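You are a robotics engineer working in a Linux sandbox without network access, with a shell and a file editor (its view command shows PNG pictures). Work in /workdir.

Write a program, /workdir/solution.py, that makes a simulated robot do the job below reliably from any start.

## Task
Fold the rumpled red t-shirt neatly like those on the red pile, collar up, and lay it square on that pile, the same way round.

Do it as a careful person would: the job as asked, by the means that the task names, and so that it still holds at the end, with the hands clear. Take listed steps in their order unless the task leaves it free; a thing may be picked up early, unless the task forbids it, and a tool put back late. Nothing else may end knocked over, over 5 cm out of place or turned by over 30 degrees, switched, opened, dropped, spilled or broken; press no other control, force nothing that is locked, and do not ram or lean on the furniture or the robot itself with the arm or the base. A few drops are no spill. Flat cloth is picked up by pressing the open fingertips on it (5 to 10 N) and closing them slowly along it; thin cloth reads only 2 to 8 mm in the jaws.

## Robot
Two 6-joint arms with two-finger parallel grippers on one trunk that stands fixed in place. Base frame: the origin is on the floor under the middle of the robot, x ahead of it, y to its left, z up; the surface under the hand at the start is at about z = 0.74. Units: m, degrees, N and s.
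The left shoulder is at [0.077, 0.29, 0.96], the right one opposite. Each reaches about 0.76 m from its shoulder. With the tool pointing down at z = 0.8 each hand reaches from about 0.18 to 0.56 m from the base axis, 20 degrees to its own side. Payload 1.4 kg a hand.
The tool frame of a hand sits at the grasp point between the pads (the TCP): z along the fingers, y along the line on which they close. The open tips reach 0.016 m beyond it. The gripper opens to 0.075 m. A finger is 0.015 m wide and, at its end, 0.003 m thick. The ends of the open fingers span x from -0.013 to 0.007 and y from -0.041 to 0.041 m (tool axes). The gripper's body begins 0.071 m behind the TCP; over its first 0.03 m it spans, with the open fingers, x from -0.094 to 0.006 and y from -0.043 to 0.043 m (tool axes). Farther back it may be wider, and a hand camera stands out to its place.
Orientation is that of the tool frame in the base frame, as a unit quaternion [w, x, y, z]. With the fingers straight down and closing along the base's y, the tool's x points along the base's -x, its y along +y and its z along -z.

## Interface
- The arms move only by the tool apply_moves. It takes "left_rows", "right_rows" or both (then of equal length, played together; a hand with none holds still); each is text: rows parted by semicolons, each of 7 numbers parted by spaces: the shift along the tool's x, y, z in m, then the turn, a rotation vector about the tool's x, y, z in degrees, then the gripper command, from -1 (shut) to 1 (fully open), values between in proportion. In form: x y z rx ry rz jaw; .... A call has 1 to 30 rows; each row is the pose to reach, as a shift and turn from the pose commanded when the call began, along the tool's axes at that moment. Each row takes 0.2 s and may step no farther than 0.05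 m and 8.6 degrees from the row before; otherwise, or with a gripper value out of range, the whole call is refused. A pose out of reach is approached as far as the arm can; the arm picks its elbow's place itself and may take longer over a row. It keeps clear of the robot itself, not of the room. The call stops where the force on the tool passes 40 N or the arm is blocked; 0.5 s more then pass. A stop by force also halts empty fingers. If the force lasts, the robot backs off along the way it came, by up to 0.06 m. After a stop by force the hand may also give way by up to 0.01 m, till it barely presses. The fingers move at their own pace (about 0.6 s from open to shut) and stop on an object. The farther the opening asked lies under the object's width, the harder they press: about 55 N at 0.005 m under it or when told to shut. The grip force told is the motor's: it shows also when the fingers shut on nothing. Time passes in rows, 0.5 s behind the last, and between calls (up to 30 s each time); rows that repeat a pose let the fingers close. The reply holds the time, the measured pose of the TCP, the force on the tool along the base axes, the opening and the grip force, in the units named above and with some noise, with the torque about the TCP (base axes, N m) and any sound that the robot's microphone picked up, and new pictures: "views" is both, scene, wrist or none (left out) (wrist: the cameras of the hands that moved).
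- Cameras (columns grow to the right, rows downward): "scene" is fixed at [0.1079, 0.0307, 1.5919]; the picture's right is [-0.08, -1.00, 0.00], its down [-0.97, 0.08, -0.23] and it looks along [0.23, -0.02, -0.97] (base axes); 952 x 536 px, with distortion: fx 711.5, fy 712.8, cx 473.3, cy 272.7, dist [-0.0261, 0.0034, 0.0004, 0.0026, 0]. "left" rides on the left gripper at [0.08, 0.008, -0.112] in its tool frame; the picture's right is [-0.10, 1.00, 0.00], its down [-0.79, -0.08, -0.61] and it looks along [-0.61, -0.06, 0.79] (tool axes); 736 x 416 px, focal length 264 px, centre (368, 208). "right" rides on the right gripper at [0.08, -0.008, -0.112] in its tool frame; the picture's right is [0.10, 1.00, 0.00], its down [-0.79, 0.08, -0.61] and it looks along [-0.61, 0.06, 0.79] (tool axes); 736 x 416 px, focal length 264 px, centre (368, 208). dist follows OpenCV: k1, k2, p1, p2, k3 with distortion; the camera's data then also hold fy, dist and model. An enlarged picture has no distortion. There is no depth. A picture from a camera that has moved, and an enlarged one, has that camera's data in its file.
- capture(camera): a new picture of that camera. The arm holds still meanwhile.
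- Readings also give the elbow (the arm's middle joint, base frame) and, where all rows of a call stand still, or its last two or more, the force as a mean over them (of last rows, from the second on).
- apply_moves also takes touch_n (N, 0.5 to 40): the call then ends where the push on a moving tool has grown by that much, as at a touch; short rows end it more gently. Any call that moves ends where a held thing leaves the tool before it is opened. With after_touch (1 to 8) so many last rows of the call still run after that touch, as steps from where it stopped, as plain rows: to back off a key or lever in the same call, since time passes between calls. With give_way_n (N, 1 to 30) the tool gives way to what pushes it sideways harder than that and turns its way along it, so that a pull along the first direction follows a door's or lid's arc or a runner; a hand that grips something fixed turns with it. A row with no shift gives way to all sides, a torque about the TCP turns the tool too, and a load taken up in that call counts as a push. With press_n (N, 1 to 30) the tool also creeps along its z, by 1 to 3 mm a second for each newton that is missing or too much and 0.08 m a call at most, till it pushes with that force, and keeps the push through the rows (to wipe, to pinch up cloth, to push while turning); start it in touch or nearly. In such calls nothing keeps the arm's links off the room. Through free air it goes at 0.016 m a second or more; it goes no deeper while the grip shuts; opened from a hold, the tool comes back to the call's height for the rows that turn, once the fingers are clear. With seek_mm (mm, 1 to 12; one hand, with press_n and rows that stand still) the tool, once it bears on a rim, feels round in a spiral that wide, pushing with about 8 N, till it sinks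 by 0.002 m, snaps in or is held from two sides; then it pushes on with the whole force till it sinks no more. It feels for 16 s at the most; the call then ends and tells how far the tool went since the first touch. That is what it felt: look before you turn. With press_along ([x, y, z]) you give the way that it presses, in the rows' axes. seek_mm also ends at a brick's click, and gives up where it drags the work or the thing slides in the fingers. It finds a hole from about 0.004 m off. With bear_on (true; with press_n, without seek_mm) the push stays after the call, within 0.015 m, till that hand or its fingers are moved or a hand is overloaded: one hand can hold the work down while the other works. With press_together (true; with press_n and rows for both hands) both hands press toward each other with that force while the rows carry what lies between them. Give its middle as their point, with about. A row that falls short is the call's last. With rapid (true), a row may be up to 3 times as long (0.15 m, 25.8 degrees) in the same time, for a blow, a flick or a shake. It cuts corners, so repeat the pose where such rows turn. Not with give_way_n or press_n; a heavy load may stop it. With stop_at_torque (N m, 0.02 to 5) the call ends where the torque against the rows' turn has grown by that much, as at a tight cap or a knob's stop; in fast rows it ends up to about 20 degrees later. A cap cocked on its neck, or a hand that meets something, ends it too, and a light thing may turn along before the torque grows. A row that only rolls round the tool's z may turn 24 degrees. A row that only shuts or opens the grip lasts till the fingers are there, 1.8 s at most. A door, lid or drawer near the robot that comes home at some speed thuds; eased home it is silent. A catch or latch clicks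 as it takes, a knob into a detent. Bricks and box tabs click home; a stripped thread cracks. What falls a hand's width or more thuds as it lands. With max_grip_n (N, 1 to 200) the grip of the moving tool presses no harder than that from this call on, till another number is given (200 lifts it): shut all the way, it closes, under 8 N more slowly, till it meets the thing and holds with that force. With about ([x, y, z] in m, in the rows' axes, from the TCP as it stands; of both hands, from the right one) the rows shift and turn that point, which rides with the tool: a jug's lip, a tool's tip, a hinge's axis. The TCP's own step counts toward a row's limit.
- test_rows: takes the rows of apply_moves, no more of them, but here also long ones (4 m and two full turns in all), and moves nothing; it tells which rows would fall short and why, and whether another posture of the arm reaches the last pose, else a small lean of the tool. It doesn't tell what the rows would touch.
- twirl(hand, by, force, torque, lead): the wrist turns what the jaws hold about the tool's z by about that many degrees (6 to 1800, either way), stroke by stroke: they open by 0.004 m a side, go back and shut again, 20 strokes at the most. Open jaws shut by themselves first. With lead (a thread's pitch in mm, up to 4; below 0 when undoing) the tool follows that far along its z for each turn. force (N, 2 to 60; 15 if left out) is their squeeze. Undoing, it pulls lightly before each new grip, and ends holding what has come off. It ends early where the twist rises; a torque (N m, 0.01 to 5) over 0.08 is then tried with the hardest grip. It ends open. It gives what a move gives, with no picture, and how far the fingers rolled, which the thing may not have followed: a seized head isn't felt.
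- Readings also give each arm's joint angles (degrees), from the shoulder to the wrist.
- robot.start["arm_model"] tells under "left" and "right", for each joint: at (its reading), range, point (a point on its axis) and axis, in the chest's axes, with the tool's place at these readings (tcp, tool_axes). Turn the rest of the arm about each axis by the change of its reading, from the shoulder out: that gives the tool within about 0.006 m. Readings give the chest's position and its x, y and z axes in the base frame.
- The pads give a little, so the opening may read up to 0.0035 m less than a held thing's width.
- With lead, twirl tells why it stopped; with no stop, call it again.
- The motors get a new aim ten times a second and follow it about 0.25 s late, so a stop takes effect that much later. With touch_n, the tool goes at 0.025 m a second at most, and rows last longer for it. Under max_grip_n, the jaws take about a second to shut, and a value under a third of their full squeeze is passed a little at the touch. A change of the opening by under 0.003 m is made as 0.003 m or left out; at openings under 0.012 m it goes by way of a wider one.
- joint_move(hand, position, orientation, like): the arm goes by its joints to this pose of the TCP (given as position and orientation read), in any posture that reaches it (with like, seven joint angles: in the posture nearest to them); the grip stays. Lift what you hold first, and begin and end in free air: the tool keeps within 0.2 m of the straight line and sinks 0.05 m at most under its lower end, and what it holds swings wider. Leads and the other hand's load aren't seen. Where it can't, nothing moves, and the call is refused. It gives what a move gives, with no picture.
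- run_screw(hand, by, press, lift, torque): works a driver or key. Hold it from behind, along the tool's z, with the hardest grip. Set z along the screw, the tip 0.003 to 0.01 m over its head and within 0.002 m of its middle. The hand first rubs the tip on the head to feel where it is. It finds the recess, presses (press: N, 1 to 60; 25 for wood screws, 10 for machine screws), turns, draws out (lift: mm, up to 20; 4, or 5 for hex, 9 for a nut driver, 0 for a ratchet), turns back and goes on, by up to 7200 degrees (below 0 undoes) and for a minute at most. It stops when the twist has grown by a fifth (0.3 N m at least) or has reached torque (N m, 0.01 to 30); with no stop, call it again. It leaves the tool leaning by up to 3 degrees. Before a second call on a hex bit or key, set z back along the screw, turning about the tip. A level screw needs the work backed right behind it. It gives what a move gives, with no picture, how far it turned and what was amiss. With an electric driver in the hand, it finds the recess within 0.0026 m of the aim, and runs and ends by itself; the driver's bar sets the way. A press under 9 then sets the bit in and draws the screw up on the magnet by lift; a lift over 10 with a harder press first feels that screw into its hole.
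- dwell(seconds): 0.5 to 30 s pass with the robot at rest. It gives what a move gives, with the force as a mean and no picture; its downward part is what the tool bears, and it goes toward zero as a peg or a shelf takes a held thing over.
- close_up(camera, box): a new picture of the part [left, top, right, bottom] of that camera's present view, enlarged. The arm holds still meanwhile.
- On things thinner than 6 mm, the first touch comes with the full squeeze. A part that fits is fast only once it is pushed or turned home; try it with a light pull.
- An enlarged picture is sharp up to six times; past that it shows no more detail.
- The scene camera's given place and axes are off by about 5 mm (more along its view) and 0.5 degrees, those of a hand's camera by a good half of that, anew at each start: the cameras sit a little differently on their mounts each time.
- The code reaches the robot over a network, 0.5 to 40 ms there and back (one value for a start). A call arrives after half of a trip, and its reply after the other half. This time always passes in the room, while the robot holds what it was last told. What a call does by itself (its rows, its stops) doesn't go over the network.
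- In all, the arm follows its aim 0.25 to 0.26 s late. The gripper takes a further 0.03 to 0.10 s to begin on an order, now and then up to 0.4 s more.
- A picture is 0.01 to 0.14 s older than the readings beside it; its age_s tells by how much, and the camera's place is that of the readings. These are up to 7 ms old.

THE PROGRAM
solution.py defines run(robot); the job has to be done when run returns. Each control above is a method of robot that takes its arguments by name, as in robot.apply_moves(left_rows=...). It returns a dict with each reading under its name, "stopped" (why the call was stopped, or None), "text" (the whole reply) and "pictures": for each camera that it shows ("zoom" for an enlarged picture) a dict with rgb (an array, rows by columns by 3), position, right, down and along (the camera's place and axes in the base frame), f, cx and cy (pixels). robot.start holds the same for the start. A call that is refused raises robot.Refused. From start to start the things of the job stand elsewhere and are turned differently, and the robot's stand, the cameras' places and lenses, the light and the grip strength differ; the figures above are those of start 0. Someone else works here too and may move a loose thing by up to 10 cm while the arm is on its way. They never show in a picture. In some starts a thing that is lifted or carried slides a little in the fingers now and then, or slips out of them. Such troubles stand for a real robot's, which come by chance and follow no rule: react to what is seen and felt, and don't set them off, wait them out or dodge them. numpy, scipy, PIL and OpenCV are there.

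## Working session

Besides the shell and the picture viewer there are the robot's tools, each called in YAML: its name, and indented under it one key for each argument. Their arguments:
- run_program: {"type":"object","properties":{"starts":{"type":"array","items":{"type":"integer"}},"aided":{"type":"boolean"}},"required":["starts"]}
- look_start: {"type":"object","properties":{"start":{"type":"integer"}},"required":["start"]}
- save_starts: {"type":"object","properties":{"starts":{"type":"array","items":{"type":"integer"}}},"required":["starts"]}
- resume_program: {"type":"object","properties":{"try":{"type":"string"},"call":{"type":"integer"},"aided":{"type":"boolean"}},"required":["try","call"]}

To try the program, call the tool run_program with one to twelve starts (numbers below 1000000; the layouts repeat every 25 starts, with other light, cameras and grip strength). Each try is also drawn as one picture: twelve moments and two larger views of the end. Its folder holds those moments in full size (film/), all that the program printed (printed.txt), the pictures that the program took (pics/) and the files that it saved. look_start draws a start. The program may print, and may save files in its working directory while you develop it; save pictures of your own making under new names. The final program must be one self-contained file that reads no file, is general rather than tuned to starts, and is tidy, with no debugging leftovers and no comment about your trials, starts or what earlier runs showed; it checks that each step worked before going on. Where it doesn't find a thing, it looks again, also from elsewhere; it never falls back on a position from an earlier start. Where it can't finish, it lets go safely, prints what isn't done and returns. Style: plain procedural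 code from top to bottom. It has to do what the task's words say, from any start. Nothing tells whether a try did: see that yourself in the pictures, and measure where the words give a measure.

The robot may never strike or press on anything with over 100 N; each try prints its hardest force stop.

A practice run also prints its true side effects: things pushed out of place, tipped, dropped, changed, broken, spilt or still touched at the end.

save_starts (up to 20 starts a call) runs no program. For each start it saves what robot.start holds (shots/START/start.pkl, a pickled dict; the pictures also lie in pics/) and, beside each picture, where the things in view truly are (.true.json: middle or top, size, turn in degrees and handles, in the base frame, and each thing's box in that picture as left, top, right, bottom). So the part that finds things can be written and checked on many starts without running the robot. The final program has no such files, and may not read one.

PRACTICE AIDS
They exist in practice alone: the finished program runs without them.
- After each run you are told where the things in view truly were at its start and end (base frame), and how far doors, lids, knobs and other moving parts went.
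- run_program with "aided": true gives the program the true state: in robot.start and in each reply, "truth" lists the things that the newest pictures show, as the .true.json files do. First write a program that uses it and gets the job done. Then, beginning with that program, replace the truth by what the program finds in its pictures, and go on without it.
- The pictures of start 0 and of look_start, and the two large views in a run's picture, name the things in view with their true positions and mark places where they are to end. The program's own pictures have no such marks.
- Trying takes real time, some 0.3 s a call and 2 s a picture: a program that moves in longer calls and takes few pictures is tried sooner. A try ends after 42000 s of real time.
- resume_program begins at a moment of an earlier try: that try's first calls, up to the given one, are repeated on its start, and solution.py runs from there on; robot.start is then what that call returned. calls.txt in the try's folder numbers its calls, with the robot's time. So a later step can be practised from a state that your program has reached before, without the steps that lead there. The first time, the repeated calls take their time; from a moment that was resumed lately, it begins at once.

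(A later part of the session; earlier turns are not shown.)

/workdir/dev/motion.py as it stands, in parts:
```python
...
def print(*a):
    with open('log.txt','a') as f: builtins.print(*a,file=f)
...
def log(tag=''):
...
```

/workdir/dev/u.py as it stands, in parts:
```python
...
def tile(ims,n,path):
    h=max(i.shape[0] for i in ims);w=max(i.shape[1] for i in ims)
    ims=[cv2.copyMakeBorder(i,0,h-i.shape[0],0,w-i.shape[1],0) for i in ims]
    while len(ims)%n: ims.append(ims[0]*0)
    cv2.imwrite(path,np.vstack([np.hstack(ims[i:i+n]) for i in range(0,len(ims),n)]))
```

run_program:
  starts: [300,302,309,401,411,405,513,512,504,615,621,608]

```text
start 300: the program ran to its end; ended at 152 s after 96 calls; force stops 0; side effects: none; picture: runs/043_start300/film.png
truly, at the start (base frame, m): red t-shirt middle [0.372, 0.009, 0.762], its own corners (two of the hem, then the upper outer ends) [[0.334, -0.031, 0.743], [0.374, 0.016, 0.742], [0.426, -0.036, 0.741], [0.289, 0.1, 0.741]], the middle of its top edge [0.402, 0.059, 0.742], 22% lying open; folded red t-shirt middle [0.333, -0.297, 0.771], turned -89.0 degrees; folded red t-shirt middle [0.344, -0.304, 0.75], turned -91.0 degrees
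truly, at the end (base frame, m): red t-shirt middle [0.318, -0.286, 0.796], its own corners (two of the hem, then the upper outer ends) [[0.399, -0.23, 0.787], [0.373, -0.317, 0.789], [0.382, -0.24, 0.799], [0.402, -0.307, 0.783]], the middle of its top edge [0.441, -0.291, 0.783], 29% lying open; folded red t-shirt middle [0.333, -0.297, 0.771], turned -89.0 degrees; folded red t-shirt middle [0.344, -0.304, 0.75], turned -91.0 degrees; fuse pack middle [0.305, -0.547, 0.748], turned -95.0 degrees; bolt pack middle [0.23, -0.547, 0.748], turned -83.0 degrees; balancer pack middle [0.385, -0.547, 0.749], turned -86.0 degrees
truly, parts that move: flat card box inner wall turns from 90 (shut) to 0 (open) degrees: -0 at the start, -0 to -0 on the way, -0 at the end; flat card box wall top turns from 90 (shut) to 0 (open) degrees: -0 at the start, -0 to -0 on the way, -0 at the end; flat card box front wall turns from 90 (shut) to 0 (open) degrees: -0 at the start, -0 to -0 on the way, -0 at the end; flat card box left front ear turns from 90 (shut) to 0 (open) degrees: -0 at the start, -0 to -0 on the way, -0 at the end; flat card box left side turns from 90 (shut) to 0 (open) degrees: -0 at the start, -0 to -0 on the way, -0 at the end; flat card box back wall turns from 90 (shut) to 0 (open) degrees: -0 at the start, -0 to -0 on the way, -0 at the end

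start 302: the program ran to its end; ended at 143 s after 97 calls; force stops 0; side effects: none; picture: runs/043_start302/film.png
truly, at the start (base frame, m): red t-shirt middle [0.359, 0.036, 0.762], its own corners (two of the hem, then the upper outer ends) [[0.311, 0.007, 0.743], [0.362, 0.042, 0.742], [0.399, -0.022, 0.741], [0.302, 0.145, 0.742]], the middle of its top edge [0.4, 0.076, 0.742], 22% lying open; folded red t-shirt middle [0.383, -0.247, 0.771], turned -89.0 degrees; folded red t-shirt middle [0.394, -0.254, 0.75], turned -91.0 degrees
truly, at the end (base frame, m): red t-shirt middle [0.369, -0.237, 0.797], its own corners (two of the hem, then the upper outer ends) [[0.453, -0.179, 0.787], [0.448, -0.287, 0.786], [0.427, -0.19, 0.81], [0.429, -0.254, 0.785]], the middle of its top edge [0.485, -0.252, 0.783], 28% lying open; folded red t-shirt middle [0.383, -0.247, 0.771], turned -89.0 degrees; folded red t-shirt middle [0.394, -0.254, 0.75], turned -91.0 degrees; bolt pack middle [0.28, -0.497, 0.748], turned -83.0 degrees; fuse pack middle [0.355, -0.497, 0.748], turned -95.0 degrees; balancer pack middle [0.435, -0.497, 0.749], turned -86.0 degrees
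truly, parts that move: flat card box inner wall turns from 90 (shut) to 0 (open) degrees: -0 at the start, -0 to -0 on the way, -0 at the end; flat card box wall top turns from 90 (shut) to 0 (open) degrees: -0 at the start, -0 to -0 on the way, -0 at the end; flat card box front wall turns from 90 (shut) to 0 (open) degrees: -0 at the start, -0 to -0 on the way, -0 at the end; flat card box left front ear turns from 90 (shut) to 0 (open) degrees: -0 at the start, -0 to -0 on the way, -0 at the end

start 309: the program ran to its end; ended at 165 s after 110 calls; force stops 0; side effects: none; picture: runs/043_start309/film.png
truly, at the start (base frame, m): red t-shirt middle [0.493, 0.259, 0.762], its own corners (two of the hem, then the upper outer ends) [[0.466, 0.211, 0.743], [0.493, 0.266, 0.742], [0.556, 0.229, 0.741], [0.39, 0.326, 0.742]], the middle of its top edge [0.51, 0.315, 0.742], 22% lying open; folded red t-shirt middle [0.658, 0.026, 0.771], turned -44.0 degrees
truly, at the end (base frame, m): red t-shirt middle [0.6, -0.011, 0.791], its own corners (two of the hem, then the upper outer ends) [[0.592, 0.104, 0.782], [0.72, -0.014, 0.786], [0.679, 0.017, 0.788], [0.645, 0.017, 0.789]], the middle of its top edge [0.645, 0.082, 0.785], 27% lying open; folded red t-shirt middle [0.658, 0.026, 0.771], turned -44.0 degrees; folded red t-shirt middle [0.671, 0.028, 0.75], turned -46.0 degrees; bolt pack middle [0.762, -0.224, 0.748], turned -38.0 degrees; fuse pack middle [0.815, -0.171, 0.748], turned -50.0 degrees; balancer pack middle [0.871, -0.115, 0.749], turned -41.0 degrees; flat card box inner wall middle [0.896, -0.246, 0.741], turned to -0.0 degrees (shut 90.0, open 0.0)
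truly, parts that move: flat card box inner wall turns from 90 (shut) to 0 (open) degrees: -0 at the start, -0 to -0 on the way, -0 at the end; flat card box wall top turns from 90 (shut) to 0 (open) degrees: -0 at the start, -0 to -0 on the way, -0 at the end; flat card box front wall turns from 90 (shut) to 0 (open) degrees: -0 at the start, -0 to -0 on the way, -0 at the end; flat card box right front ear turns from 90 (shut) to 0 (open) degrees: -0 at the start, -0 to -0 on the way, -0 at the end; flat card box left front ear turns from 90 (shut) to 0 (open) degrees: -0 at the start, -0 to -0 on the way, -0 at the end

start 401: the program ran to its end; ended at 160 s after 118 calls; force stops 0; side effects: none; picture: runs/043_start401/film.png
truly, at the start (base frame, m): red t-shirt middle [0.349, 0.043, 0.762], its own corners (two of the hem, then the upper outer ends) [[0.296, 0.026, 0.743], [0.354, 0.048, 0.742], [0.373, -0.023, 0.741], [0.321, 0.163, 0.741]], the middle of its top edge [0.4, 0.071, 0.742], 22% lying open; folded red t-shirt middle [0.383, -0.247, 0.771], turned -89.0 degrees; folded red t-shirt middle [0.394, -0.254, 0.75], turned -91.0 degrees
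truly, at the end (base frame, m): red t-shirt middle [0.362, -0.235, 0.797], its own corners (two of the hem, then the upper outer ends) [[0.435, -0.197, 0.786], [0.446, -0.318, 0.787], [0.432, -0.224, 0.805], [0.413, -0.26, 0.786]], the middle of its top edge [0.475, -0.243, 0.783], 29% lying open; folded red t-shirt middle [0.383, -0.247, 0.771], turned -89.0 degrees; folded red t-shirt middle [0.394, -0.254, 0.75], turned -91.0 degrees; bolt pack middle [0.28, -0.497, 0.748], turned -83.0 degrees; fuse pack middle [0.355, -0.497, 0.748], turned -95.0 degrees; balancer pack middle [0.435, -0.497, 0.749], turned -86.0 degrees; flat card box inner wall middle [0.36, -0.607, 0.741], turned to -0.0 degrees (shut 90.0, open 0.0)
truly, parts that move: flat card box inner wall turns from 90 (shut) to 0 (open) degrees: -0 at the start, -0 to -0 on the way, -0 at the end; flat card box wall top turns from 90 (shut) to 0 (open) degrees: -0 at the start, -0 to -0 on the way, -0 at the end; flat card box front wall turns from 90 (shut) to 0 (open) degrees: -0 at the start, -0 to -0 on the way, -0 at the end; flat card box left front ear turns from 90 (shut) to 0 (open) degrees: -0 at the start, -0 to -0 on the way, -0 at the end; flat card box right front ear turns from 90 (shut) to 0 (open) degrees: -0 at the start, -0 to -0 on the way, -0 at the end; flat card box right side turns from 90 (shut) to 0 (open) degrees: -0 at the start, -0 to -0 on the way, -0 at the end; flat card box right back ear turns from 90 (shut) to 0 (open) degrees: 0 at the start, 0 to 0 on the way, 0 at the end; flat card box back wall turns from 90 (shut) to 0 (open) degrees: -0 at the start, -0 to -0 on the way, -0 at the end

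start 411: the program ran to its end; ended at 192 s after 138 calls; force stops 0; side effects: none; picture: runs/043_start411/film.png
truly, at the start (base frame, m): red t-shirt middle [0.395, -0.041, 0.762], its own corners (two of the hem, then the upper outer ends) [[0.34, -0.054, 0.743], [0.4, -0.036, 0.742], [0.414, -0.109, 0.741], [0.375, 0.08, 0.742]], the middle of its top edge [0.447, -0.016, 0.742], 22% lying open; folded red t-shirt middle [0.433, -0.347, 0.771], turned -89.0 degrees; folded red t-shirt middle [0.444, -0.354, 0.75], turned -91.0 degrees; bolt pack middle [0.33, -0.597, 0.748], turned -83.0 degrees
truly, at the end (base frame, m): red t-shirt middle [0.409, -0.348, 0.796], its own corners (two of the hem, then the upper outer ends) [[0.462, -0.319, 0.786], [0.471, -0.417, 0.787], [0.472, -0.348, 0.783], [0.474, -0.336, 0.784]], the middle of its top edge [0.529, -0.339, 0.783], 32% lying open; folded red t-shirt middle [0.433, -0.347, 0.771], turned -89.0 degrees; folded red t-shirt middle [0.444, -0.354, 0.75], turned -91.0 degrees; bolt pack middle [0.33, -0.597, 0.748], turned -83.0 degrees; fuse pack middle [0.405, -0.597, 0.748], turned -95.0 degrees; balancer pack middle [0.485, -0.597, 0.749], turned -86.0 degrees
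truly, parts that move: flat card box inner wall turns from 90 (shut) to 0 (open) degrees: -0 at the start, -0 to -0 on the way, -0 at the end; flat card box right front ear turns from 90 (shut) to 0 (open) degrees: -0 at the start, -0 to -0 on the way, -0 at the end; flat card box wall top turns from 90 (shut) to 0 (open) degrees: -0 at the start, -0 to -0 on the way, -0 at the end; flat card box right side turns from 90 (shut) to 0 (open) degrees: -0 at the start, -0 to -0 on the way, -0 at the end; flat card box front wall turns from 90 (shut) to 0 (open) degrees: -0 at the start, -0 to -0 on the way, -0 at the end

start 405: the program ran to its end; ended at 152 s after 108 calls; force stops 0; side effects: none; picture: runs/043_start405/film.png
truly, at the start (base frame, m): red t-shirt middle [0.491, -0.148, 0.762], its own corners (two of the hem, then the upper outer ends) [[0.446, -0.181, 0.743], [0.494, -0.141, 0.742], [0.536, -0.202, 0.741], [0.424, -0.044, 0.742]], the middle of its top edge [0.529, -0.104, 0.742], 22% lying open; folded red t-shirt middle [0.433, -0.397, 0.771], turned -89.0 degrees; folded red t-shirt middle [0.444, -0.404, 0.75], turned -91.0 degrees
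truly, at the end (base frame, m): red t-shirt middle [0.402, -0.385, 0.797], its own corners (two of the hem, then the upper outer ends) [[0.502, -0.365, 0.789], [0.46, -0.438, 0.787], [0.458, -0.334, 0.793], [0.471, -0.417, 0.798]], the middle of its top edge [0.518, -0.385, 0.783], 27% lying open; folded red t-shirt middle [0.433, -0.397, 0.771], turned -89.0 degrees; folded red t-shirt middle [0.444, -0.404, 0.75], turned -91.0 degrees; bolt pack middle [0.33, -0.647, 0.748], turned -83.0 degrees; fuse pack middle [0.405, -0.647, 0.748], turned -95.0 degrees; balancer pack middle [0.485, -0.647, 0.749], turned -86.0 degrees; flat card box inner wall middle [0.41, -0.757, 0.741], turned to -0.0 degrees (shut 90.0, open 0.0); flat card box wall top middle [0.41, -0.788, 0.741], turned to -0.0 degrees (shut 90.0, open 0.0); flat card box right front ear middle [0.291, -0.82, 0.741], turned to -0.0 degrees (shut 90.0, open 0.0)
truly, parts that move: flat card box right front ear turns from 90 (shut) to 0 (open) degrees: -0 at the start, -0 to -0 on the way, -0 at the end; flat card box inner wall turns from 90 (shut) to 0 (open) degrees: -0 at the start, -0 to -0 on the way, -0 at the end; flat card box wall top turns from 90 (shut) to 0 (open) degrees: -0 at the start, -0 to -0 on the way, -0 at the end; flat card box front wall turns from 90 (shut) to 0 (open) degrees: -0 at the start, -0 to -0 on the way, -0 at the end; flat card box right side turns from 90 (shut) to 0 (open) degrees: -0 at the start, -0 to -0 on the way, -0 at the end; flat card box left front ear turns from 90 (shut) to 0 (open) degrees: -0 at the start, -0 to -0 on the way, -0 at the end

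start 513: the program ran to its end; ended at 176 s after 121 calls; force stops 1, the hardest at 40 N; side effects: none; picture: runs/043_start513/film.png
truly, at the start (base frame, m): red t-shirt middle [0.331, 0.148, 0.762], its own corners (two of the hem, then the upper outer ends) [[0.281, 0.123, 0.743], [0.335, 0.154, 0.742], [0.366, 0.087, 0.741], [0.284, 0.261, 0.742]], the middle of its top edge [0.376, 0.184, 0.742], 22% lying open; folded red t-shirt middle [0.333, -0.197, 0.771], turned -89.0 degrees; folded red t-shirt middle [0.344, -0.204, 0.75], turned -91.0 degrees
truly, at the end (base frame, m): red t-shirt middle [0.313, -0.205, 0.8], its own corners (two of the hem, then the upper outer ends) [[0.343, -0.248, 0.797], [0.367, -0.217, 0.785], [0.348, -0.197, 0.807], [0.347, -0.222, 0.793]], the middle of its top edge [0.452, -0.184, 0.785], 26% lying open; folded red t-shirt middle [0.333, -0.197, 0.771], turned -89.0 degrees; folded red t-shirt middle [0.344, -0.204, 0.75], turned -91.0 degrees; bolt pack middle [0.23, -0.447, 0.748], turned -83.0 degrees
truly, parts that move: flat card box inner wall turns from 90 (shut) to 0 (open) degrees: -0 at the start, -0 to -0 on the way, -0 at the end; flat card box left front ear turns from 90 (shut) to 0 (open) degrees: -0 at the start, -0 to -0 on the way, -0 at the end; flat card box left side turns from 90 (shut) to 0 (open) degrees: -0 at the start, -0 to -0 on the way, -0 at the end

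start 512: the program ran to its end; ended at 165 s after 108 calls; force stops 0; side effects: none; picture: runs/043_start512/film.png
truly, at the start (base frame, m): red t-shirt middle [0.411, 0.108, 0.762], its own corners (two of the hem, then the upper outer ends) [[0.356, 0.108, 0.743], [0.417, 0.112, 0.742], [0.415, 0.038, 0.741], [0.419, 0.231, 0.742]], the middle of its top edge [0.468, 0.121, 0.742], 22% lying open; folded red t-shirt middle [0.433, -0.197, 0.771], turned -89.0 degrees; folded red t-shirt middle [0.444, -0.204, 0.75], turned -91.0 degrees
truly, at the end (base frame, m): red t-shirt middle [0.415, -0.185, 0.794], its own corners (two of the hem, then the upper outer ends) [[0.5, -0.124, 0.787], [0.483, -0.259, 0.787], [0.483, -0.15, 0.799], [0.471, -0.21, 0.793]], the middle of its top edge [0.537, -0.17, 0.783], 31% lying open; folded red t-shirt middle [0.433, -0.197, 0.771], turned -89.0 degrees; folded red t-shirt middle [0.444, -0.204, 0.75], turned -91.0 degrees; fuse pack middle [0.405, -0.447, 0.748], turned -95.0 degrees; bolt pack middle [0.33, -0.447, 0.748], turned -83.0 degrees; balancer pack middle [0.485, -0.447, 0.749], turned -86.0 degrees
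truly, parts that move: flat card box wall top turns from 90 (shut) to 0 (open) degrees: -0 at the start, -0 to -0 on the way, -0 at the end; flat card box inner wall turns from 90 (shut) to 0 (open) degrees: -0 at the start, -0 to -0 on the way, -0 at the end; flat card box front wall turns from 90 (shut) to 0 (open) degrees: -0 at the start, -0 to -0 on the way, -0 at the end

start 504: the program ran to its end; ended at 139 s after 92 calls; force stops 0; side effects: none; picture: runs/043_start504/film.png
truly, at the start (base frame, m): red t-shirt middle [0.395, -0.185, 0.762], its own corners (two of the hem, then the upper outer ends) [[0.348, -0.215, 0.743], [0.398, -0.179, 0.742], [0.436, -0.242, 0.741], [0.336, -0.077, 0.742]], the middle of its top edge [0.436, -0.144, 0.742], 22% lying open; folded red t-shirt middle [0.433, -0.447, 0.771], turned -89.0 degrees; folded red t-shirt middle [0.444, -0.454, 0.75], turned -91.0 degrees
truly, at the end (base frame, m): red t-shirt middle [0.425, -0.429, 0.796], its own corners (two of the hem, then the upper outer ends) [[0.499, -0.34, 0.757], [0.482, -0.464, 0.784], [0.472, -0.442, 0.788], [0.496, -0.455, 0.799]], the middle of its top edge [0.547, -0.415, 0.781], 27% lying open; folded red t-shirt middle [0.43, -0.448, 0.771], turned -87.0 degrees; folded red t-shirt middle [0.442, -0.454, 0.75], turned -90.0 degrees; bolt pack middle [0.33, -0.697, 0.748], turned -83.0 degrees; fuse pack middle [0.405, -0.697, 0.748], turned -95.0 degrees; balancer pack middle [0.485, -0.697, 0.749], turned -86.0 degrees
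truly, parts that move: flat card box right front ear turns from 90 (shut) to 0 (open) degrees: -0 at the start, -0 to -0 on the way, -0 at the end; flat card box inner wall turns from 90 (shut) to 0 (open) degrees: -0 at the start, -0 to -0 on the way, -0 at the end; flat card box wall top turns from 90 (shut) to 0 (open) degrees: -0 at the start, -0 to -0 on the way, -0 at the end; flat card box front wall turns from 90 (shut) to 0 (open) degrees: -0 at the start, -0 to -0 on the way, -0 at the end; flat card box left front ear turns from 90 (shut) to 0 (open) degrees: -0 at the start, -0 to -0 on the way, -0 at the end

start 615: the program ran to its end; ended at 164 s after 120 calls; force stops 0; side effects: none; picture: runs/043_start615/film.png
truly, at the start (base frame, m): red t-shirt middle [0.371, -0.077, 0.762], its own corners (two of the hem, then the upper outer ends) [[0.325, -0.109, 0.743], [0.374, -0.07, 0.742], [0.415, -0.131, 0.741], [0.306, 0.028, 0.741]], the middle of its top edge [0.409, -0.033, 0.742], 22% lying open; folded red t-shirt middle [0.383, -0.347, 0.771], turned -89.0 degrees; folded red t-shirt middle [0.394, -0.354, 0.75], turned -91.0 degrees; fuse pack middle [0.355, -0.597, 0.748], turned -95.0 degrees; bolt pack middle [0.28, -0.597, 0.748], turned -83.0 degrees; balancer pack middle [0.435, -0.597, 0.749], turned -86.0 degrees
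truly, at the end (base frame, m): red t-shirt middle [0.341, -0.357, 0.796], its own corners (two of the hem, then the upper outer ends) [[0.407, -0.295, 0.783], [0.384, -0.404, 0.785], [0.401, -0.373, 0.783], [0.411, -0.387, 0.785]], the middle of its top edge [0.463, -0.374, 0.783], 30% lying open; folded red t-shirt middle [0.383, -0.347, 0.771], turned -89.0 degrees; folded red t-shirt middle [0.394, -0.354, 0.75], turned -91.0 degrees; bolt pack middle [0.28, -0.597, 0.748], turned -83.0 degrees; fuse pack middle [0.355, -0.597, 0.748], turned -95.0 degrees; balancer pack middle [0.435, -0.597, 0.749], turned -86.0 degrees
truly, parts that move: flat card box inner wall turns from 90 (shut) to 0 (open) degrees: -0 at the start, -0 to -0 on the way, -0 at the end; flat card box right front ear turns from 90 (shut) to 0 (open) degrees: -0 at the start, -0 to -0 on the way, -0 at the end; flat card box front wall turns from 90 (shut) to 0 (open) degrees: -0 at the start, -0 to -0 on the way, -0 at the end; flat card box right side turns from 90 (shut) to 0 (open) degrees: -0 at the start, -0 to -0 on the way, -0 at the end

start 621: the program ran to its end; ended at 166 s after 122 calls; force stops 0; side effects: none; picture: runs/043_start621/film.png
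truly, at the start (base frame, m): red t-shirt middle [0.371, 0.08, 0.762], its own corners (two of the hem, then the upper outer ends) [[0.316, 0.075, 0.743], [0.377, 0.084, 0.742], [0.381, 0.01, 0.741], [0.369, 0.203, 0.742]], the middle of its top edge [0.426, 0.097, 0.742], 22% lying open; folded red t-shirt middle [0.383, -0.247, 0.771], turned -89.0 degrees; folded red t-shirt middle [0.394, -0.254, 0.75], turned -91.0 degrees
truly, at the end (base frame, m): red t-shirt middle [0.346, -0.25, 0.791], its own corners (two of the hem, then the upper outer ends) [[0.387, -0.199, 0.788], [0.419, -0.297, 0.788], [0.42, -0.239, 0.784], [0.408, -0.223, 0.782]], the middle of its top edge [0.47, -0.266, 0.783], 33% lying open; folded red t-shirt middle [0.383, -0.247, 0.771], turned -89.0 degrees; folded red t-shirt middle [0.394, -0.254, 0.75], turned -91.0 degrees; bolt pack middle [0.28, -0.497, 0.748], turned -83.0 degrees; fuse pack middle [0.355, -0.497, 0.748], turned -95.0 degrees; balancer pack middle [0.435, -0.497, 0.749], turned -86.0 degrees
truly, parts that move: flat card box right front ear turns from 90 (shut) to 0 (open) degrees: -0 at the start, -0 to -0 on the way, -0 at the end; flat card box right side turns from 90 (shut) to 0 (open) degrees: -0 at the start, -0 to -0 on the way, -0 at the end; flat card box inner wall turns from 90 (shut) to 0 (open) degrees: -0 at the start, -0 to -0 on the way, -0 at the end; flat card box front wall turns from 90 (shut) to 0 (open) degrees: -0 at the start, -0 to -0 on the way, -0 at the end; flat card box right back ear turns from 90 (shut) to 0 (open) degrees: 0 at the start, 0 to 0 on the way, 0 at the end; flat card box left front ear turns from 90 (shut) to 0 (open) degrees: -0 at the start, -0 to -0 on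 the way, -0 at the end; flat card box back wall turns from 90 (shut) to 0 (open) degrees: -0 at the start, -0 to -0 on the way, -0 at the end; flat card box wall top turns from 90 (shut) to 0 (open) degrees: -0 at the start, -0 to -0 on the way, -0 at the end

start 608: the program ran to its end; ended at 151 s after 103 calls; force stops 0; side effects: none; picture: runs/043_start608/film.png
truly, at the start (base frame, m): red t-shirt middle [0.408, -0.215, 0.762], its own corners (two of the hem, then the upper outer ends) [[0.353, -0.227, 0.743], [0.413, -0.211, 0.742], [0.426, -0.283, 0.741], [0.389, -0.094, 0.741]], the middle of its top edge [0.46, -0.191, 0.742], 22% lying open; folded red t-shirt middle [0.433, -0.497, 0.771], turned -89.0 degrees; folded red t-shirt middle [0.444, -0.504, 0.75], turned -91.0 degrees
truly, at the end (base frame, m): red t-shirt middle [0.378, -0.447, 0.786], its own corners (two of the hem, then the upper outer ends) [[0.438, -0.408, 0.751], [0.416, -0.484, 0.785], [0.439, -0.44, 0.783], [0.455, -0.428, 0.785]], the middle of its top edge [0.503, -0.45, 0.783], 28% lying open; folded red t-shirt middle [0.433, -0.497, 0.771], turned -89.0 degrees; folded red t-shirt middle [0.444, -0.504, 0.75], turned -91.0 degrees; bolt pack middle [0.33, -0.747, 0.748], turned -83.0 degrees; fuse pack middle [0.405, -0.747, 0.748], turned -95.0 degrees; balancer pack middle [0.485, -0.747, 0.749], turned -86.0 degrees
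truly, parts that move: flat card box right front ear turns from 90 (shut) to 0 (open) degrees: -0 at the start, -0 to -0 on the way, -0 at the end; flat card box inner wall turns from 90 (shut) to 0 (open) degrees: -0 at the start, -0 to -0 on the way, -0 at the end; flat card box wall top turns from 90 (shut) to 0 (open) degrees: -0 at the start, -0 to -0 on the way, -0 at the end; flat card box front wall turns from 90 (shut) to 0 (open) degrees: -0 at the start, -0 to -0 on the way, -0 at the end
```

```bash
cd /workdir && cat dev/fin.py && python3 dev/fin.py '043_*' 4 480
```

```text
import sys; sys.path.insert(0,'/workdir/dev'); sys.path.insert(0,'/workdir')
from u import *
import solution as S
def view(p,fr,z,L=0.17,W=0.16,res=0.001,s0=0):
    s,t=np.meshgrid(np.arange(L,-L,-res)+s0,np.arange(W,-W,-res),indexing='ij')
    uv=proj(p,np.dstack([S.out_of(fr,np.dstack([s,t])),s*0+z])).astype(np.float32)
    return cv2.remap(p['rgb'][:,:,::-1].copy(),uv[...,0],uv[...,1],cv2.INTER_LINEAR)
def boxes(im):
    c=np.array(im.shape[1::-1])/2
    for g,col in ((0,(0,255,0)),(25,(255,128,0))):
        h=np.array([94.5+g,114.5+g]); cv2.rectangle(im,tuple((c-h).astype(int)),tuple((c+h).astype(int)),col,1)
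    return im
if __name__=='__main__':
  ims=[]
  for run in sorted(glob.glob(f'/workdir/runs/{sys.argv[1]}')):
    ks=sorted(glob.glob(run+'/k*final.pkl')); zs=sorted(glob.glob(f'{run}/pics/*zoom.png'))
    for k in ks:
        d=pickle.load(open(k,'rb')); fr=d['state']['pile'].copy(); fr[2]=round(fr[2]/45)*45+1
        row=[boxes(view(d.get('zoom') or load(zs[-1]),fr,0.792))]
        if d.get('strip zoom'): row.insert(0,cv2.resize(view(d['strip zoom'],d['fold'],0.75,0.255,0.12,0.0015),(160,340)))
        if len(sys.argv)>3: row.append(boxes(view(d['after'],fr,0.792)))
        im=np.hstack(row); cv2.putText(im,run.split('/')[-1][:3]+':'+run.split('start')[-1],(5,18),0,0.55,(0,0,0),2); ims.append(im)
  tile(ims,int(sys.argv[2]) if len(sys.argv)>2 else 4,'/workdir/pics/a.png')
```

View /workdir/pics/a.png

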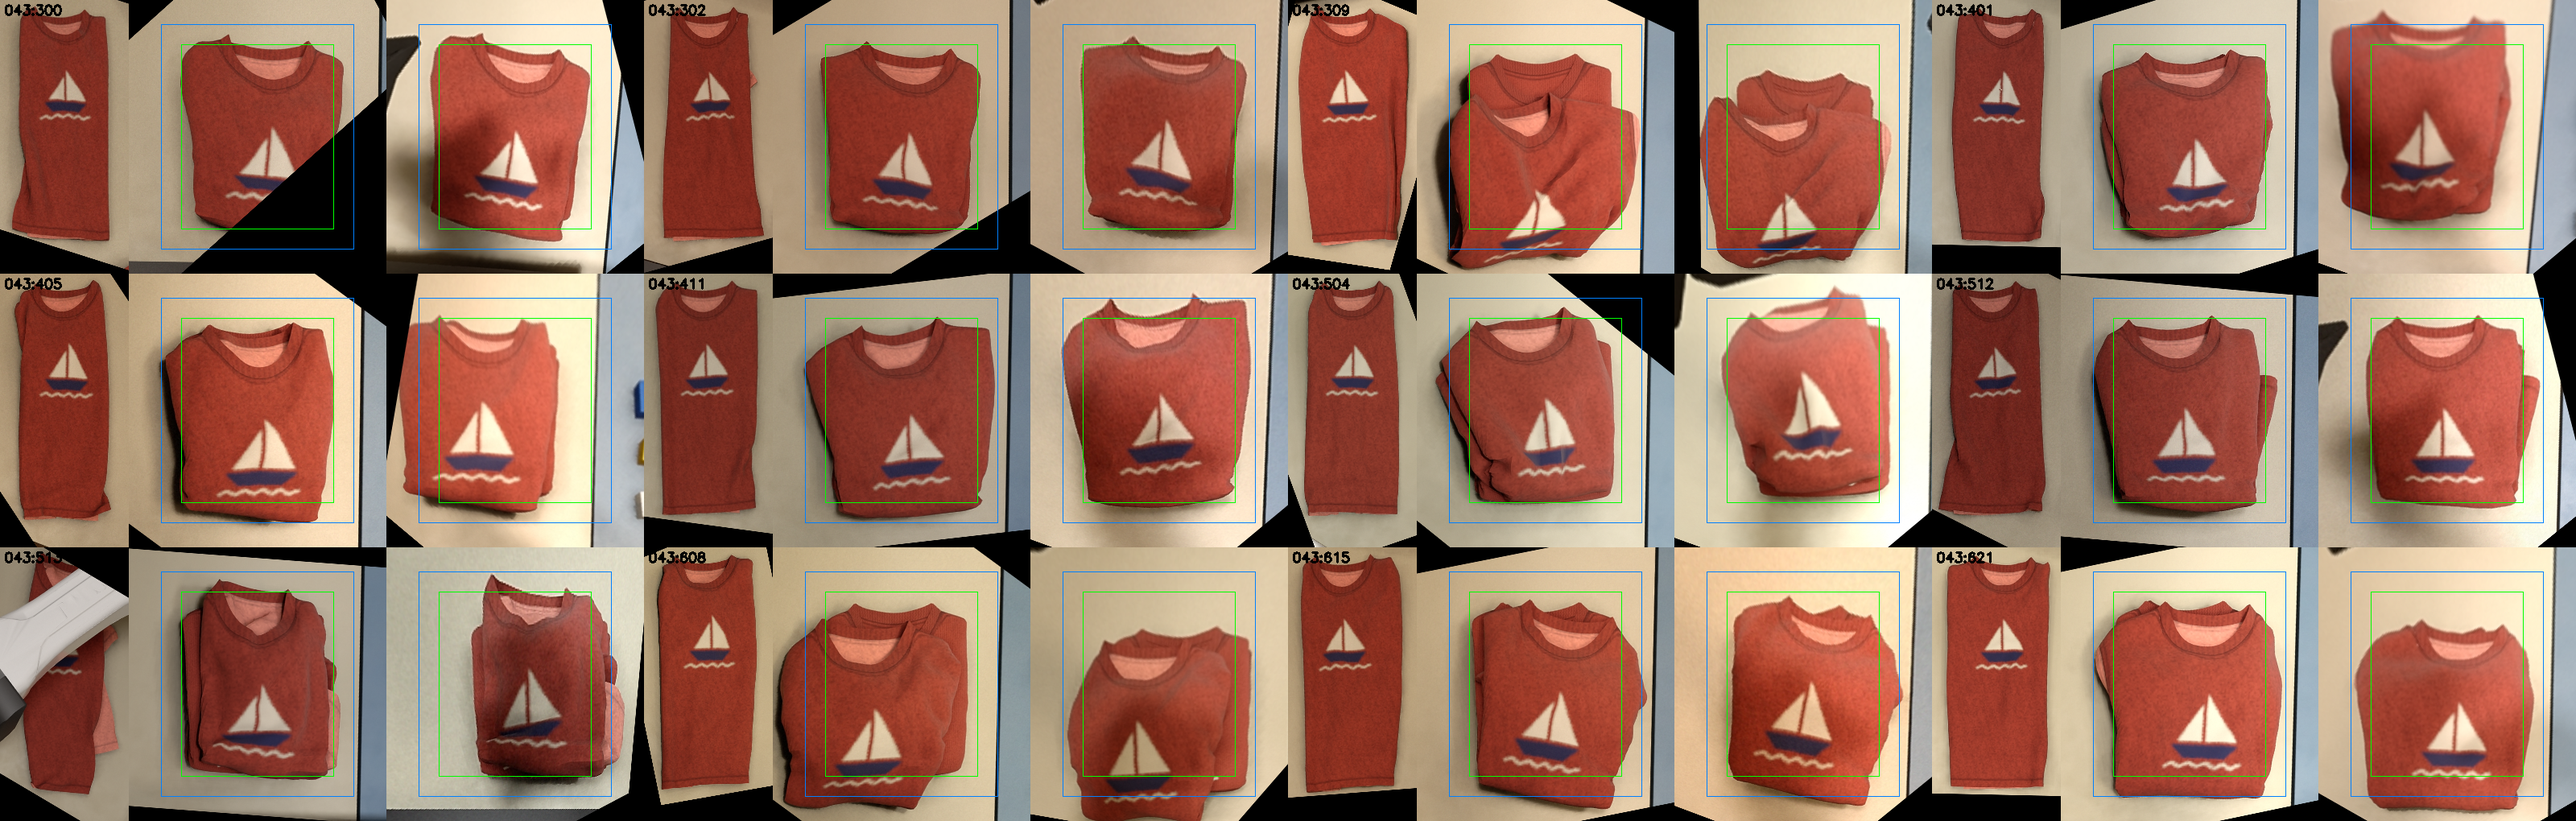

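```bash
cd /workdir && cat > dev/last.py <<'E'
import sys,glob,re
for run in sorted(glob.glob(f'/workdir/runs/{sys.argv[1]}')):
    L=open(run+'/log.txt').read().split('\n')
    steps=[re.search(r'\] ([A-Z]{3,})',l).group(1)[:4] for l in L if re.search(r'\] ([A-Z]{3,})',l)]
    print(run.split('/')[-1],' '.join(steps), '!!',sum('!!' in l for l in L))
    for i,l in enumerate(L):
        if 'ONTO' in l:
            s=[x for x in L[:i] if 'strip?' in x][-1]
            print('    ',re.sub(r'\s+',' ',s[s.index('widths'):]).replace('0.','.'))
            out=[]
            for x in L[i+1:]:
                if 'strip?' in x: break
                if 'stance' in x: print('    ',re.sub(r'array|\s+|[()\']','',x[x.index('{'):x.index('}')]))
                m=re.findall(r'\|([lr]) \[[^\]]*? (\S+) *\] \[.*?F=\[.*?, (\S+)\] w=(\S+)',x)
                m=[(h,z,w) for h,z,f,w in m if float(w)<0.02]
                if m: out.append(f'z{(float(m[0][1])-0.74)*1000:.0f}:'+'/'.join(f'{h if len(m)==1 else ""}{float(w)*1000:.1f}' for h,z,w in m))
            print('    ',' '.join(out))
E
python3 dev/last.py '043_*'
```

```text
043_start300 OPEN CUFF HEM SIDE ONTO !! 0
     widths [.183 .173 .165 .16 .162 .168 .169 .169 .168 .168 .168 .165] ends [-.249 .169] neck [.147 .001] []
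     {left:[-29.,35.,-20.],right:[137.,-15.,14.]
     z14:5.9/4.8 z16:5.2/4.1 z14:5.9/5.6 z30:5.9/5.2 z8:r6.7 z29:r6.7 z279:5.6/6.3 z69:5.2/6.3 z292:r0.0
043_start302 OPEN CUFF HEM SIDE ONTO !! 0
     widths [.186 .178 .175 .171 .169 .165 .16 .158 .164 .154 .151 .147] ends [-.248 .169] neck [.145 .005] []
     {left:[-74.,11.,-38.],right:[106.,-6.,19.]
     z12:6.1/5.2 z14:5.5/4.6 z11:6.1/6.7 z30:6.1/6.4 z274:6.1/6.4 z65:6.1/6.4 z286:r0.0
043_start309 OPEN CUFF HEM SIDE ONTO !! 0
     widths [.169 .176 .179 .19 .196 .198 .201 .202 .205 .207 .201 .198] ends [-.251 .175] neck [.151 .009] []
     {left:[37.,-16.,-12.],right:[37.,24.,18.]
     z9:10.9/10.6 z10:4.6/3.9 z13:4.6/3.9 z10:5.8/5.6 z30:5.3/5.6 z9:6.7/6.6 z29:6.5/6.5 z245:6.0/6.1 z60:6.0/6.0 z287:r0.0
043_start401 OPEN CUFF HEM SIDE ONTO !! 0
     widths [.159 .165 .162 .164 .165 .169 .17 .169 .168 .169 .167 .166] ends [-.248 .174] neck [ .15 -.011] []
     {left:[-71.,12.,-33.],right:[-71.,-3.,9.]
     z6:5.8/4.5 z12:5.8/4.5 z5:5.8/5.8 z30:5.1/5.8 z3:l7.0 z29:l4.8 z273:4.8/5.4 z64:4.8/5.4 z289:r0.0
043_start405 OPEN CUFF HEM SIDE ONTO !! 0
     widths [.16 .166 .168 .17 .171 .17 .168 .168 .165 .163 .166 .171] ends [-.252 .177] neck [.153 . ] []
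     {left:[-69.,11.,-28.],right:[-69.,-5.,14.]
     z13:6.4/5.6 z15:6.4/4.8 z12:6.8/6.2 z29:6.6/6.0 z278:6.2/5.6 z71:6.4/5.6 z276:r0.0
043_start411 OPEN OPEN CUFF HEM SIDE SIDE ONTO !! 3
     widths [.175 .172 .17 .176 .181 .181 .183 .184 .186 .19 .19 .191] ends [-.245 .173] neck [.149 .009] []
     {left:[-75.,8.,-29.],right:[-75.,-3.,10.]
     z0:11.2/9.9 z-1:4.6/2.0 z12:4.6/2.0 z0:5.9/6.3 z29:5.9/6.3 z273:5.9/5.9 z65:5.6/5.9 z297:r0.0
043_start504 OPEN CUFF HEM SIDE ONTO !! 0
     widths [.177 .177 .178 .175 .176 .175 .172 .17 .168 .166 .164 .162] ends [-.244 .174] neck [ .15 -.001] []
     {left:[-58.,19.,-30.],right:[-58.,-8.,13.]
     z13:7.0/6.5 z30:7.0/6.5 z249:6.7/6.3 z73:6.7/6.1 z290:r0.0
043_start512 OPEN OPEN CUFF HEM SIDE ONTO !! 0
     widths [.193 .19 .18 .17 .169 .171 .172 .17 .167 .166 .165 .164] ends [-.247 .174] neck [.149 .006] []
     {left:[-67.,14.,-32.],right:[-72.,-5.,14.]
     z9:7.3/6.5 z31:7.3/6.5 z275:7.0/6.2 z64:7.0/6.2 z291:r0.0
043_start513 OPEN CUFF HEM SIDE ONTO !! 8
     widths [.125 .154 .172 .17 .164 .156 .154 .158 .175 .16 .145 .142] ends [-.246 .183] neck [.156 .007] [835, 248]
     {left:[-63.,16.,-31.],right:[-67.,-8.,18.]
     z9:6.8/6.7 z27:6.7/6.7 z272:6.7/6.7 z63:6.7/6.5 z264:r0.0
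043_start608 OPEN OPEN CUFF HEM SIDE ONTO !! 0
     widths [.165 .169 .17 .173 .175 .178 .18 .182 .182 .18 .18 .176] ends [-.242 .171] neck [.148 .008] []
     {left:[-47.,24.,-26.],right:[-47.,-14.,15.]
     z4:5.0/5.3 z13:4.6/4.8 z3:6.2/6.7 z30:6.2/6.5 z254:6.2/6.5 z65:6.2/6.5 z296:r0.0
043_start615 OPEN CUFF HEM SIDE ONTO !! 0
     widths [.17 .174 .176 .18 .184 .186 .186 .188 .19 .19 .19 .186] ends [-.244 .174] neck [.148 .019] []
     {left:[-82.,4.,-30.],right:[-82.,-3.,20.]
     z1:4.4/5.6 z12:4.4/4.4 z2:6.4/6.0 z29:6.4/5.6 z6:r10.8 z6:r5.2 z30:r5.2 z272:6.4/5.2 z63:6.4/5.2 z290:r0.0
043_start621 OPEN CUFF HEM SIDE ONTO !! 0
     widths [.182 .185 .188 .187 .189 .191 .191 .19 .19 .192 .192 .192] ends [-.247 .174] neck [ .148 -.01 ] []
     {left:[-76.,10.,-39.],right:[104.,-5.,19.]
     z0:4.7/5.9 z12:4.0/5.2 z-1:6.5/7.1 z28:6.4/7.0 z272:6.4/7.0 z59:6.4/7.0 z286:r0.0
```

```bash
cd /workdir && ls runs/043_start621 runs/043_start621/film runs/043_start621/pics | tr '\n' ' '; cat dev/sheet.py; grep -n -A22 ONTO runs/043_start621/log.txt | sed 's/array//g; s/  */ /g' | cut -c1-260
```

```text
runs/043_start621: calls.txt film film.png k01_look.pkl k02_aim.pkl k03_look.pkl k04_aim.pkl k05_look.pkl k06_aim.pkl k07_aim.pkl k08_look.pkl k09_aim.pkl k10_aim.pkl k11_look.pkl k12_aim.pkl k13_aim.pkl k14_look.pkl k15_aim.pkl k16_aim.pkl k17_final.pkl log.txt pics printed.txt solution.py  runs/043_start621/film: 00_0s.png 01_10s.png 02_26s.png 03_36s.png 04_56s.png 05_71s.png 06_87s.png 07_102s.png 08_120s.png 09_130s.png 10_157s.png 11_166s.png  runs/043_start621/pics: 000_left.json 000_left.png 000_right.json 000_right.png 000_scene.json 000_scene.png 002_scene.json 002_scene.png 003_scene.json 003_scene.png 005_right.json 005_right.png 012_scene.json 012_scene.png 014_left.json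 014_left.png 029_scene.json 029_scene.png 031_left.json 031_left.png 032_right.json 032_right.png 048_scene.json 048_scene.png 050_left.json 050_left.png 051_right.json 051_right.png 080_scene.json 080_scene.png 082_left.json 082_left.png 083_right.json 083_right.png 110_scene.json 110_scene.png 111_zoom.json 111_zoom.png 113_right.json 113_right.png 115_right.json 115_right.png 118_left.json 118_left.png 119_right.json 119_right.png 137_scene.json 137_scene.png 140_scene.json 140_scene.png 141_zoom.json 141_zoom.png 143_right.json 143_right.png import sys; sys.path.insert(0,'/workdir/dev')
from u import *
# sheet.py runglob [pattern] [cols] [width] [slice]
runs=sorted(glob.glob(f'/workdir/runs/{sys.argv[1]}'),key=lambda s:(len(s),s))
pat=sys.argv[2] if len(sys.argv)>2 else '*'
n=int(sys.argv[3]) if len(sys.argv)>3 else 3
W=int(sys.argv[4]) if len(sys.argv)>4 else 600
sl=sys.argv[5] if len(sys.argv)>5 else ':'
ims=[]
for run in runs:
  fs=[f for f in sorted(glob.glob(f'{run}/pics/*{pat.replace("top","scene")}.png')) if not os.path.basename(f).startswith('000')]
  for f in eval(f'fs[{sl}]'):
    if pat=='top': im=top(load(f),x=(0.1,0.75),y=(-0.45,0.45),res=0.9/W)
    else: im=cv2.imread(f); im=cv2.resize(im,(W,int(W*im.shape[0]/im.shape[1])),interpolation=cv2.INTER_AREA)
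    cv2.putText(im,run.split('start')[-1]+':'+os.path.basename(f)[:3],(25,30),0,0.6,(0,255,0),2); ims.append(im)
tile(ims,n,'/workdir/pics/a.png')
109:[5782|134.8] ONTO PILE [ 0.43 0.021 13.943] 0.19020342827116582 [ 0.387 -0.249 0.983] [ 0.115 0.11 0.027 -0.058 -0.093 0. -0. -0. -0. -0. ]
110-[5782|134.8] stance {'left': ([-76., 10., -39.]), 'right': ([104., -5., 19.])} [(21, 8), (24, 11), (3, 0), (4, 1)]
111-[5792|137.9] |l [0.395 0.13 0.8 ] [-76. 0. -0.] e=[ 2. -1. -0.] F=[-0.4, 0.5, 3.4] w=0.0598 |r [ 0.448 -0.083 0.801] [104. 0. 10.] e=[ 2. -1. 1.] F=[0.4, 0.8, 2.3] w=0.06 
112-[5794|137.9] register left offset [-0.013 0.012 -0.002] [-1.8 -3.1 -2. ] fit 0.97
113-[5795|137.9] register right offset [-0.01 0.001 0. ] [-0.4 -1.1 2. ] fit 0.9
114-[5800|139.9] |l [0.402 0.095 0.789] [-76. 10. -39.] e=[ 1. 1. -1.] F=[2.2, -2.1, -0.1] w=0.0598 |r [ 0.434 -0.037 0.792] [104. -5. 19.] e=[-0. -1. 2.] F=[-6.1, -4.2, 1.1] w=0.06 
115-[5826|141.2] |l [0.402 0.095 0.743] [-76. 10. -39.] e=[1. 1. 1.] F=[-1.9, 0.1, 2.4] w=0.0598 |r [ 0.434 -0.036 0.746] [104. -4. 19.] e=[0. 0. 4.] F=[-2.5, -2.0, 5.0] w=0.06 
116-[5848|142.0] |l [0.404 0.091 0.741] [-76. 10. -40.] e=[ 3. -2. 4.] F=[-1.5, 0.4, 6.7] w=0.0598 |r [ 0.434 -0.036 0.745] [104. -5. 19.] e=[0. 0. 5.] F=[-3.9, -2.3, 8.0] w=0.06 
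117-[5874|142.8] |l [0.405 0.09 0.74 ] [-76. 10. -40.] e=[ 3. -4. 5.] F=[-4.2, 1.6, 7.0] w=0.0598 |r [ 0.434 -0.036 0.744] [104. -5. 19.] e=[0. 0. 6.] F=[-4.4, -2.9, 12.0] w=0.06 
118-[5906|143.5] |l [0.405 0.089 0.74 ] [-76. 10. -41.] e=[ 3. -5. 7.] F=[-2.9, 1.6, 9.3] w=0.0598 
119-[5981|144.9] |l [0.405 0.09 0.74 ] [-77. 10. -40.] e=[ 5. -5. 6.] F=[2.8, -0.2, 0.4] w=0.0047 |r [ 0.434 -0.036 0.744] [104. -5. 20.] e=[0. 2. 5.] F=[-5.5, -2.4, 8.7] w=0.0059 
120-[6031|145.7] |l [0.401 0.093 0.752] [-76. 10. -40.] e=[-0. -1. 0.] F=[-0.7, 0.8, -1.9] w=0.004 |r [ 0.433 -0.035 0.751] [104. -5. 20.] e=[-1. 1. -1.] F=[3.4, 2.1, -3.3] w=0.0052 
121-[6090|146.8] |l [0.402 0.094 0.766] [-76. 10. -39.] e=[ 1. 0. -0.] F=[0.0, -0.1, -2.2] w=0.06 |r [ 0.434 -0.036 0.764] [104. -5. 20.] e=[-0. 0. -2.] F=[0.5, 0.3, -1.7] w=0.0602 
122-[6142|148.2] |l [0.402 0.093 0.742] [-76. 10. -39.] e=[ 1. -1. 0.] F=[-2.4, 1.4, 2.6] w=0.06 |r [ 0.434 -0.035 0.745] [104. -5. 20.] e=[-0. 1. 3.] F=[4.8, 1.8, 5.9] w=0.0602 
123-[6182|148.9] |l [0.404 0.09 0.74 ] [-76. 10. -40.] e=[ 3. -4. 3.] F=[-0.9, 1.0, 6.0] w=0.06 |r [ 0.434 -0.036 0.745] [104. -5. 20.] e=[-0. 0. 5.] F=[-4.3, -3.4, 8.0] w=0.0602 
124-[6215|149.7] |l [0.405 0.09 0.74 ] [-76. 10. -40.] e=[ 4. -4. 5.] F=[-1.0, 0.1, 7.7] w=0.0599 |r [ 0.434 -0.036 0.745] [104. -5. 20.] e=[-0. 0. 7.] F=[-3.3, -2.8, 11.2] w=0.0602 
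125-[6247|150.4] |l [0.407 0.087 0.74 ] [-76. 10. -41.] e=[ 6. -6. 7.] F=[-4.0, 1.7, 9.6] w=0.0599 
126-[6331|152.3] |l [0.406 0.09 0.739] [-77. 10. -41.] e=[ 5. -6. 5.] F=[-0.2, -0.9, 2.4] w=0.0065 |r [ 0.437 -0.033 0.745] [104. -4. 20.] e=[3. 5. 6.] F=[-1.8, -0.7, 8.4] w=0.0071 
127-[6367|153.1] |l [0.402 0.092 0.768] [-76. 10. -39.] e=[ 1. -2. -2.] F=[2.6, 0.0, -4.5] w=0.0064 |r [ 0.435 -0.033 0.769] [104. -5. 20.] e=[ 1. 3. -1.] F=[-0.5, -1.0, -2.8] w=0.007 
128-[6367|153.1] legs [-80 20 -30] [-88 20 -30] [-101 20 -50] [-101 20 -50] [-98 20 -40] [-98 20 -40] [-98 20 -40]
129-[6367|153.1] legs [106 10 20] [101 20 20] [94 20 20] [94 20 20] [94 20 20] [94 20 20] [94 20 20]
130-[6512|156.6] |l [ 0.489 -0.172 1.012] [-101. 20. -50.] e=[-0. 2. -3.] F=[7.6, -8.3, 2.9] w=0.0064 |r [ 0.49 -0.305 1.013] [94. 20. 20.] e=[-1. 2. -2.] F=[-6.6, 1.3, -3.7] w=0.007 
131-[6620|159.2] |l [ 0.282 -0.176 0.799] [-97. 20. -40.] e=[ 1. 1. -1.] F=[1.1, -0.7, 3.4] w=0.0064 |r [ 0.284 -0.31 0.802] [94. 20. 20.] e=[0. 1. 2.] F=[0.1, 0.9, 2.1] w=0.007 
```

```bash
cd /workdir && python3 - <<'E'
import sys,glob; sys.path.insert(0,'dev')
from u import *
ims=[]
for r in sorted(glob.glob('runs/043_*')):
    f=sorted(glob.glob(r+'/pics/*_scene.png'))[-2]
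    im=cv2.imread(f)[40:536,330:952].copy(); cv2.putText(im,r[-3:],(5,30),0,1,(0,0,0),2); ims.append(cv2.resize(im,None,fx=0.7,fy=0.7))
tile(ims,4,'pics/a.png')
E
```

```text
(no output)
```

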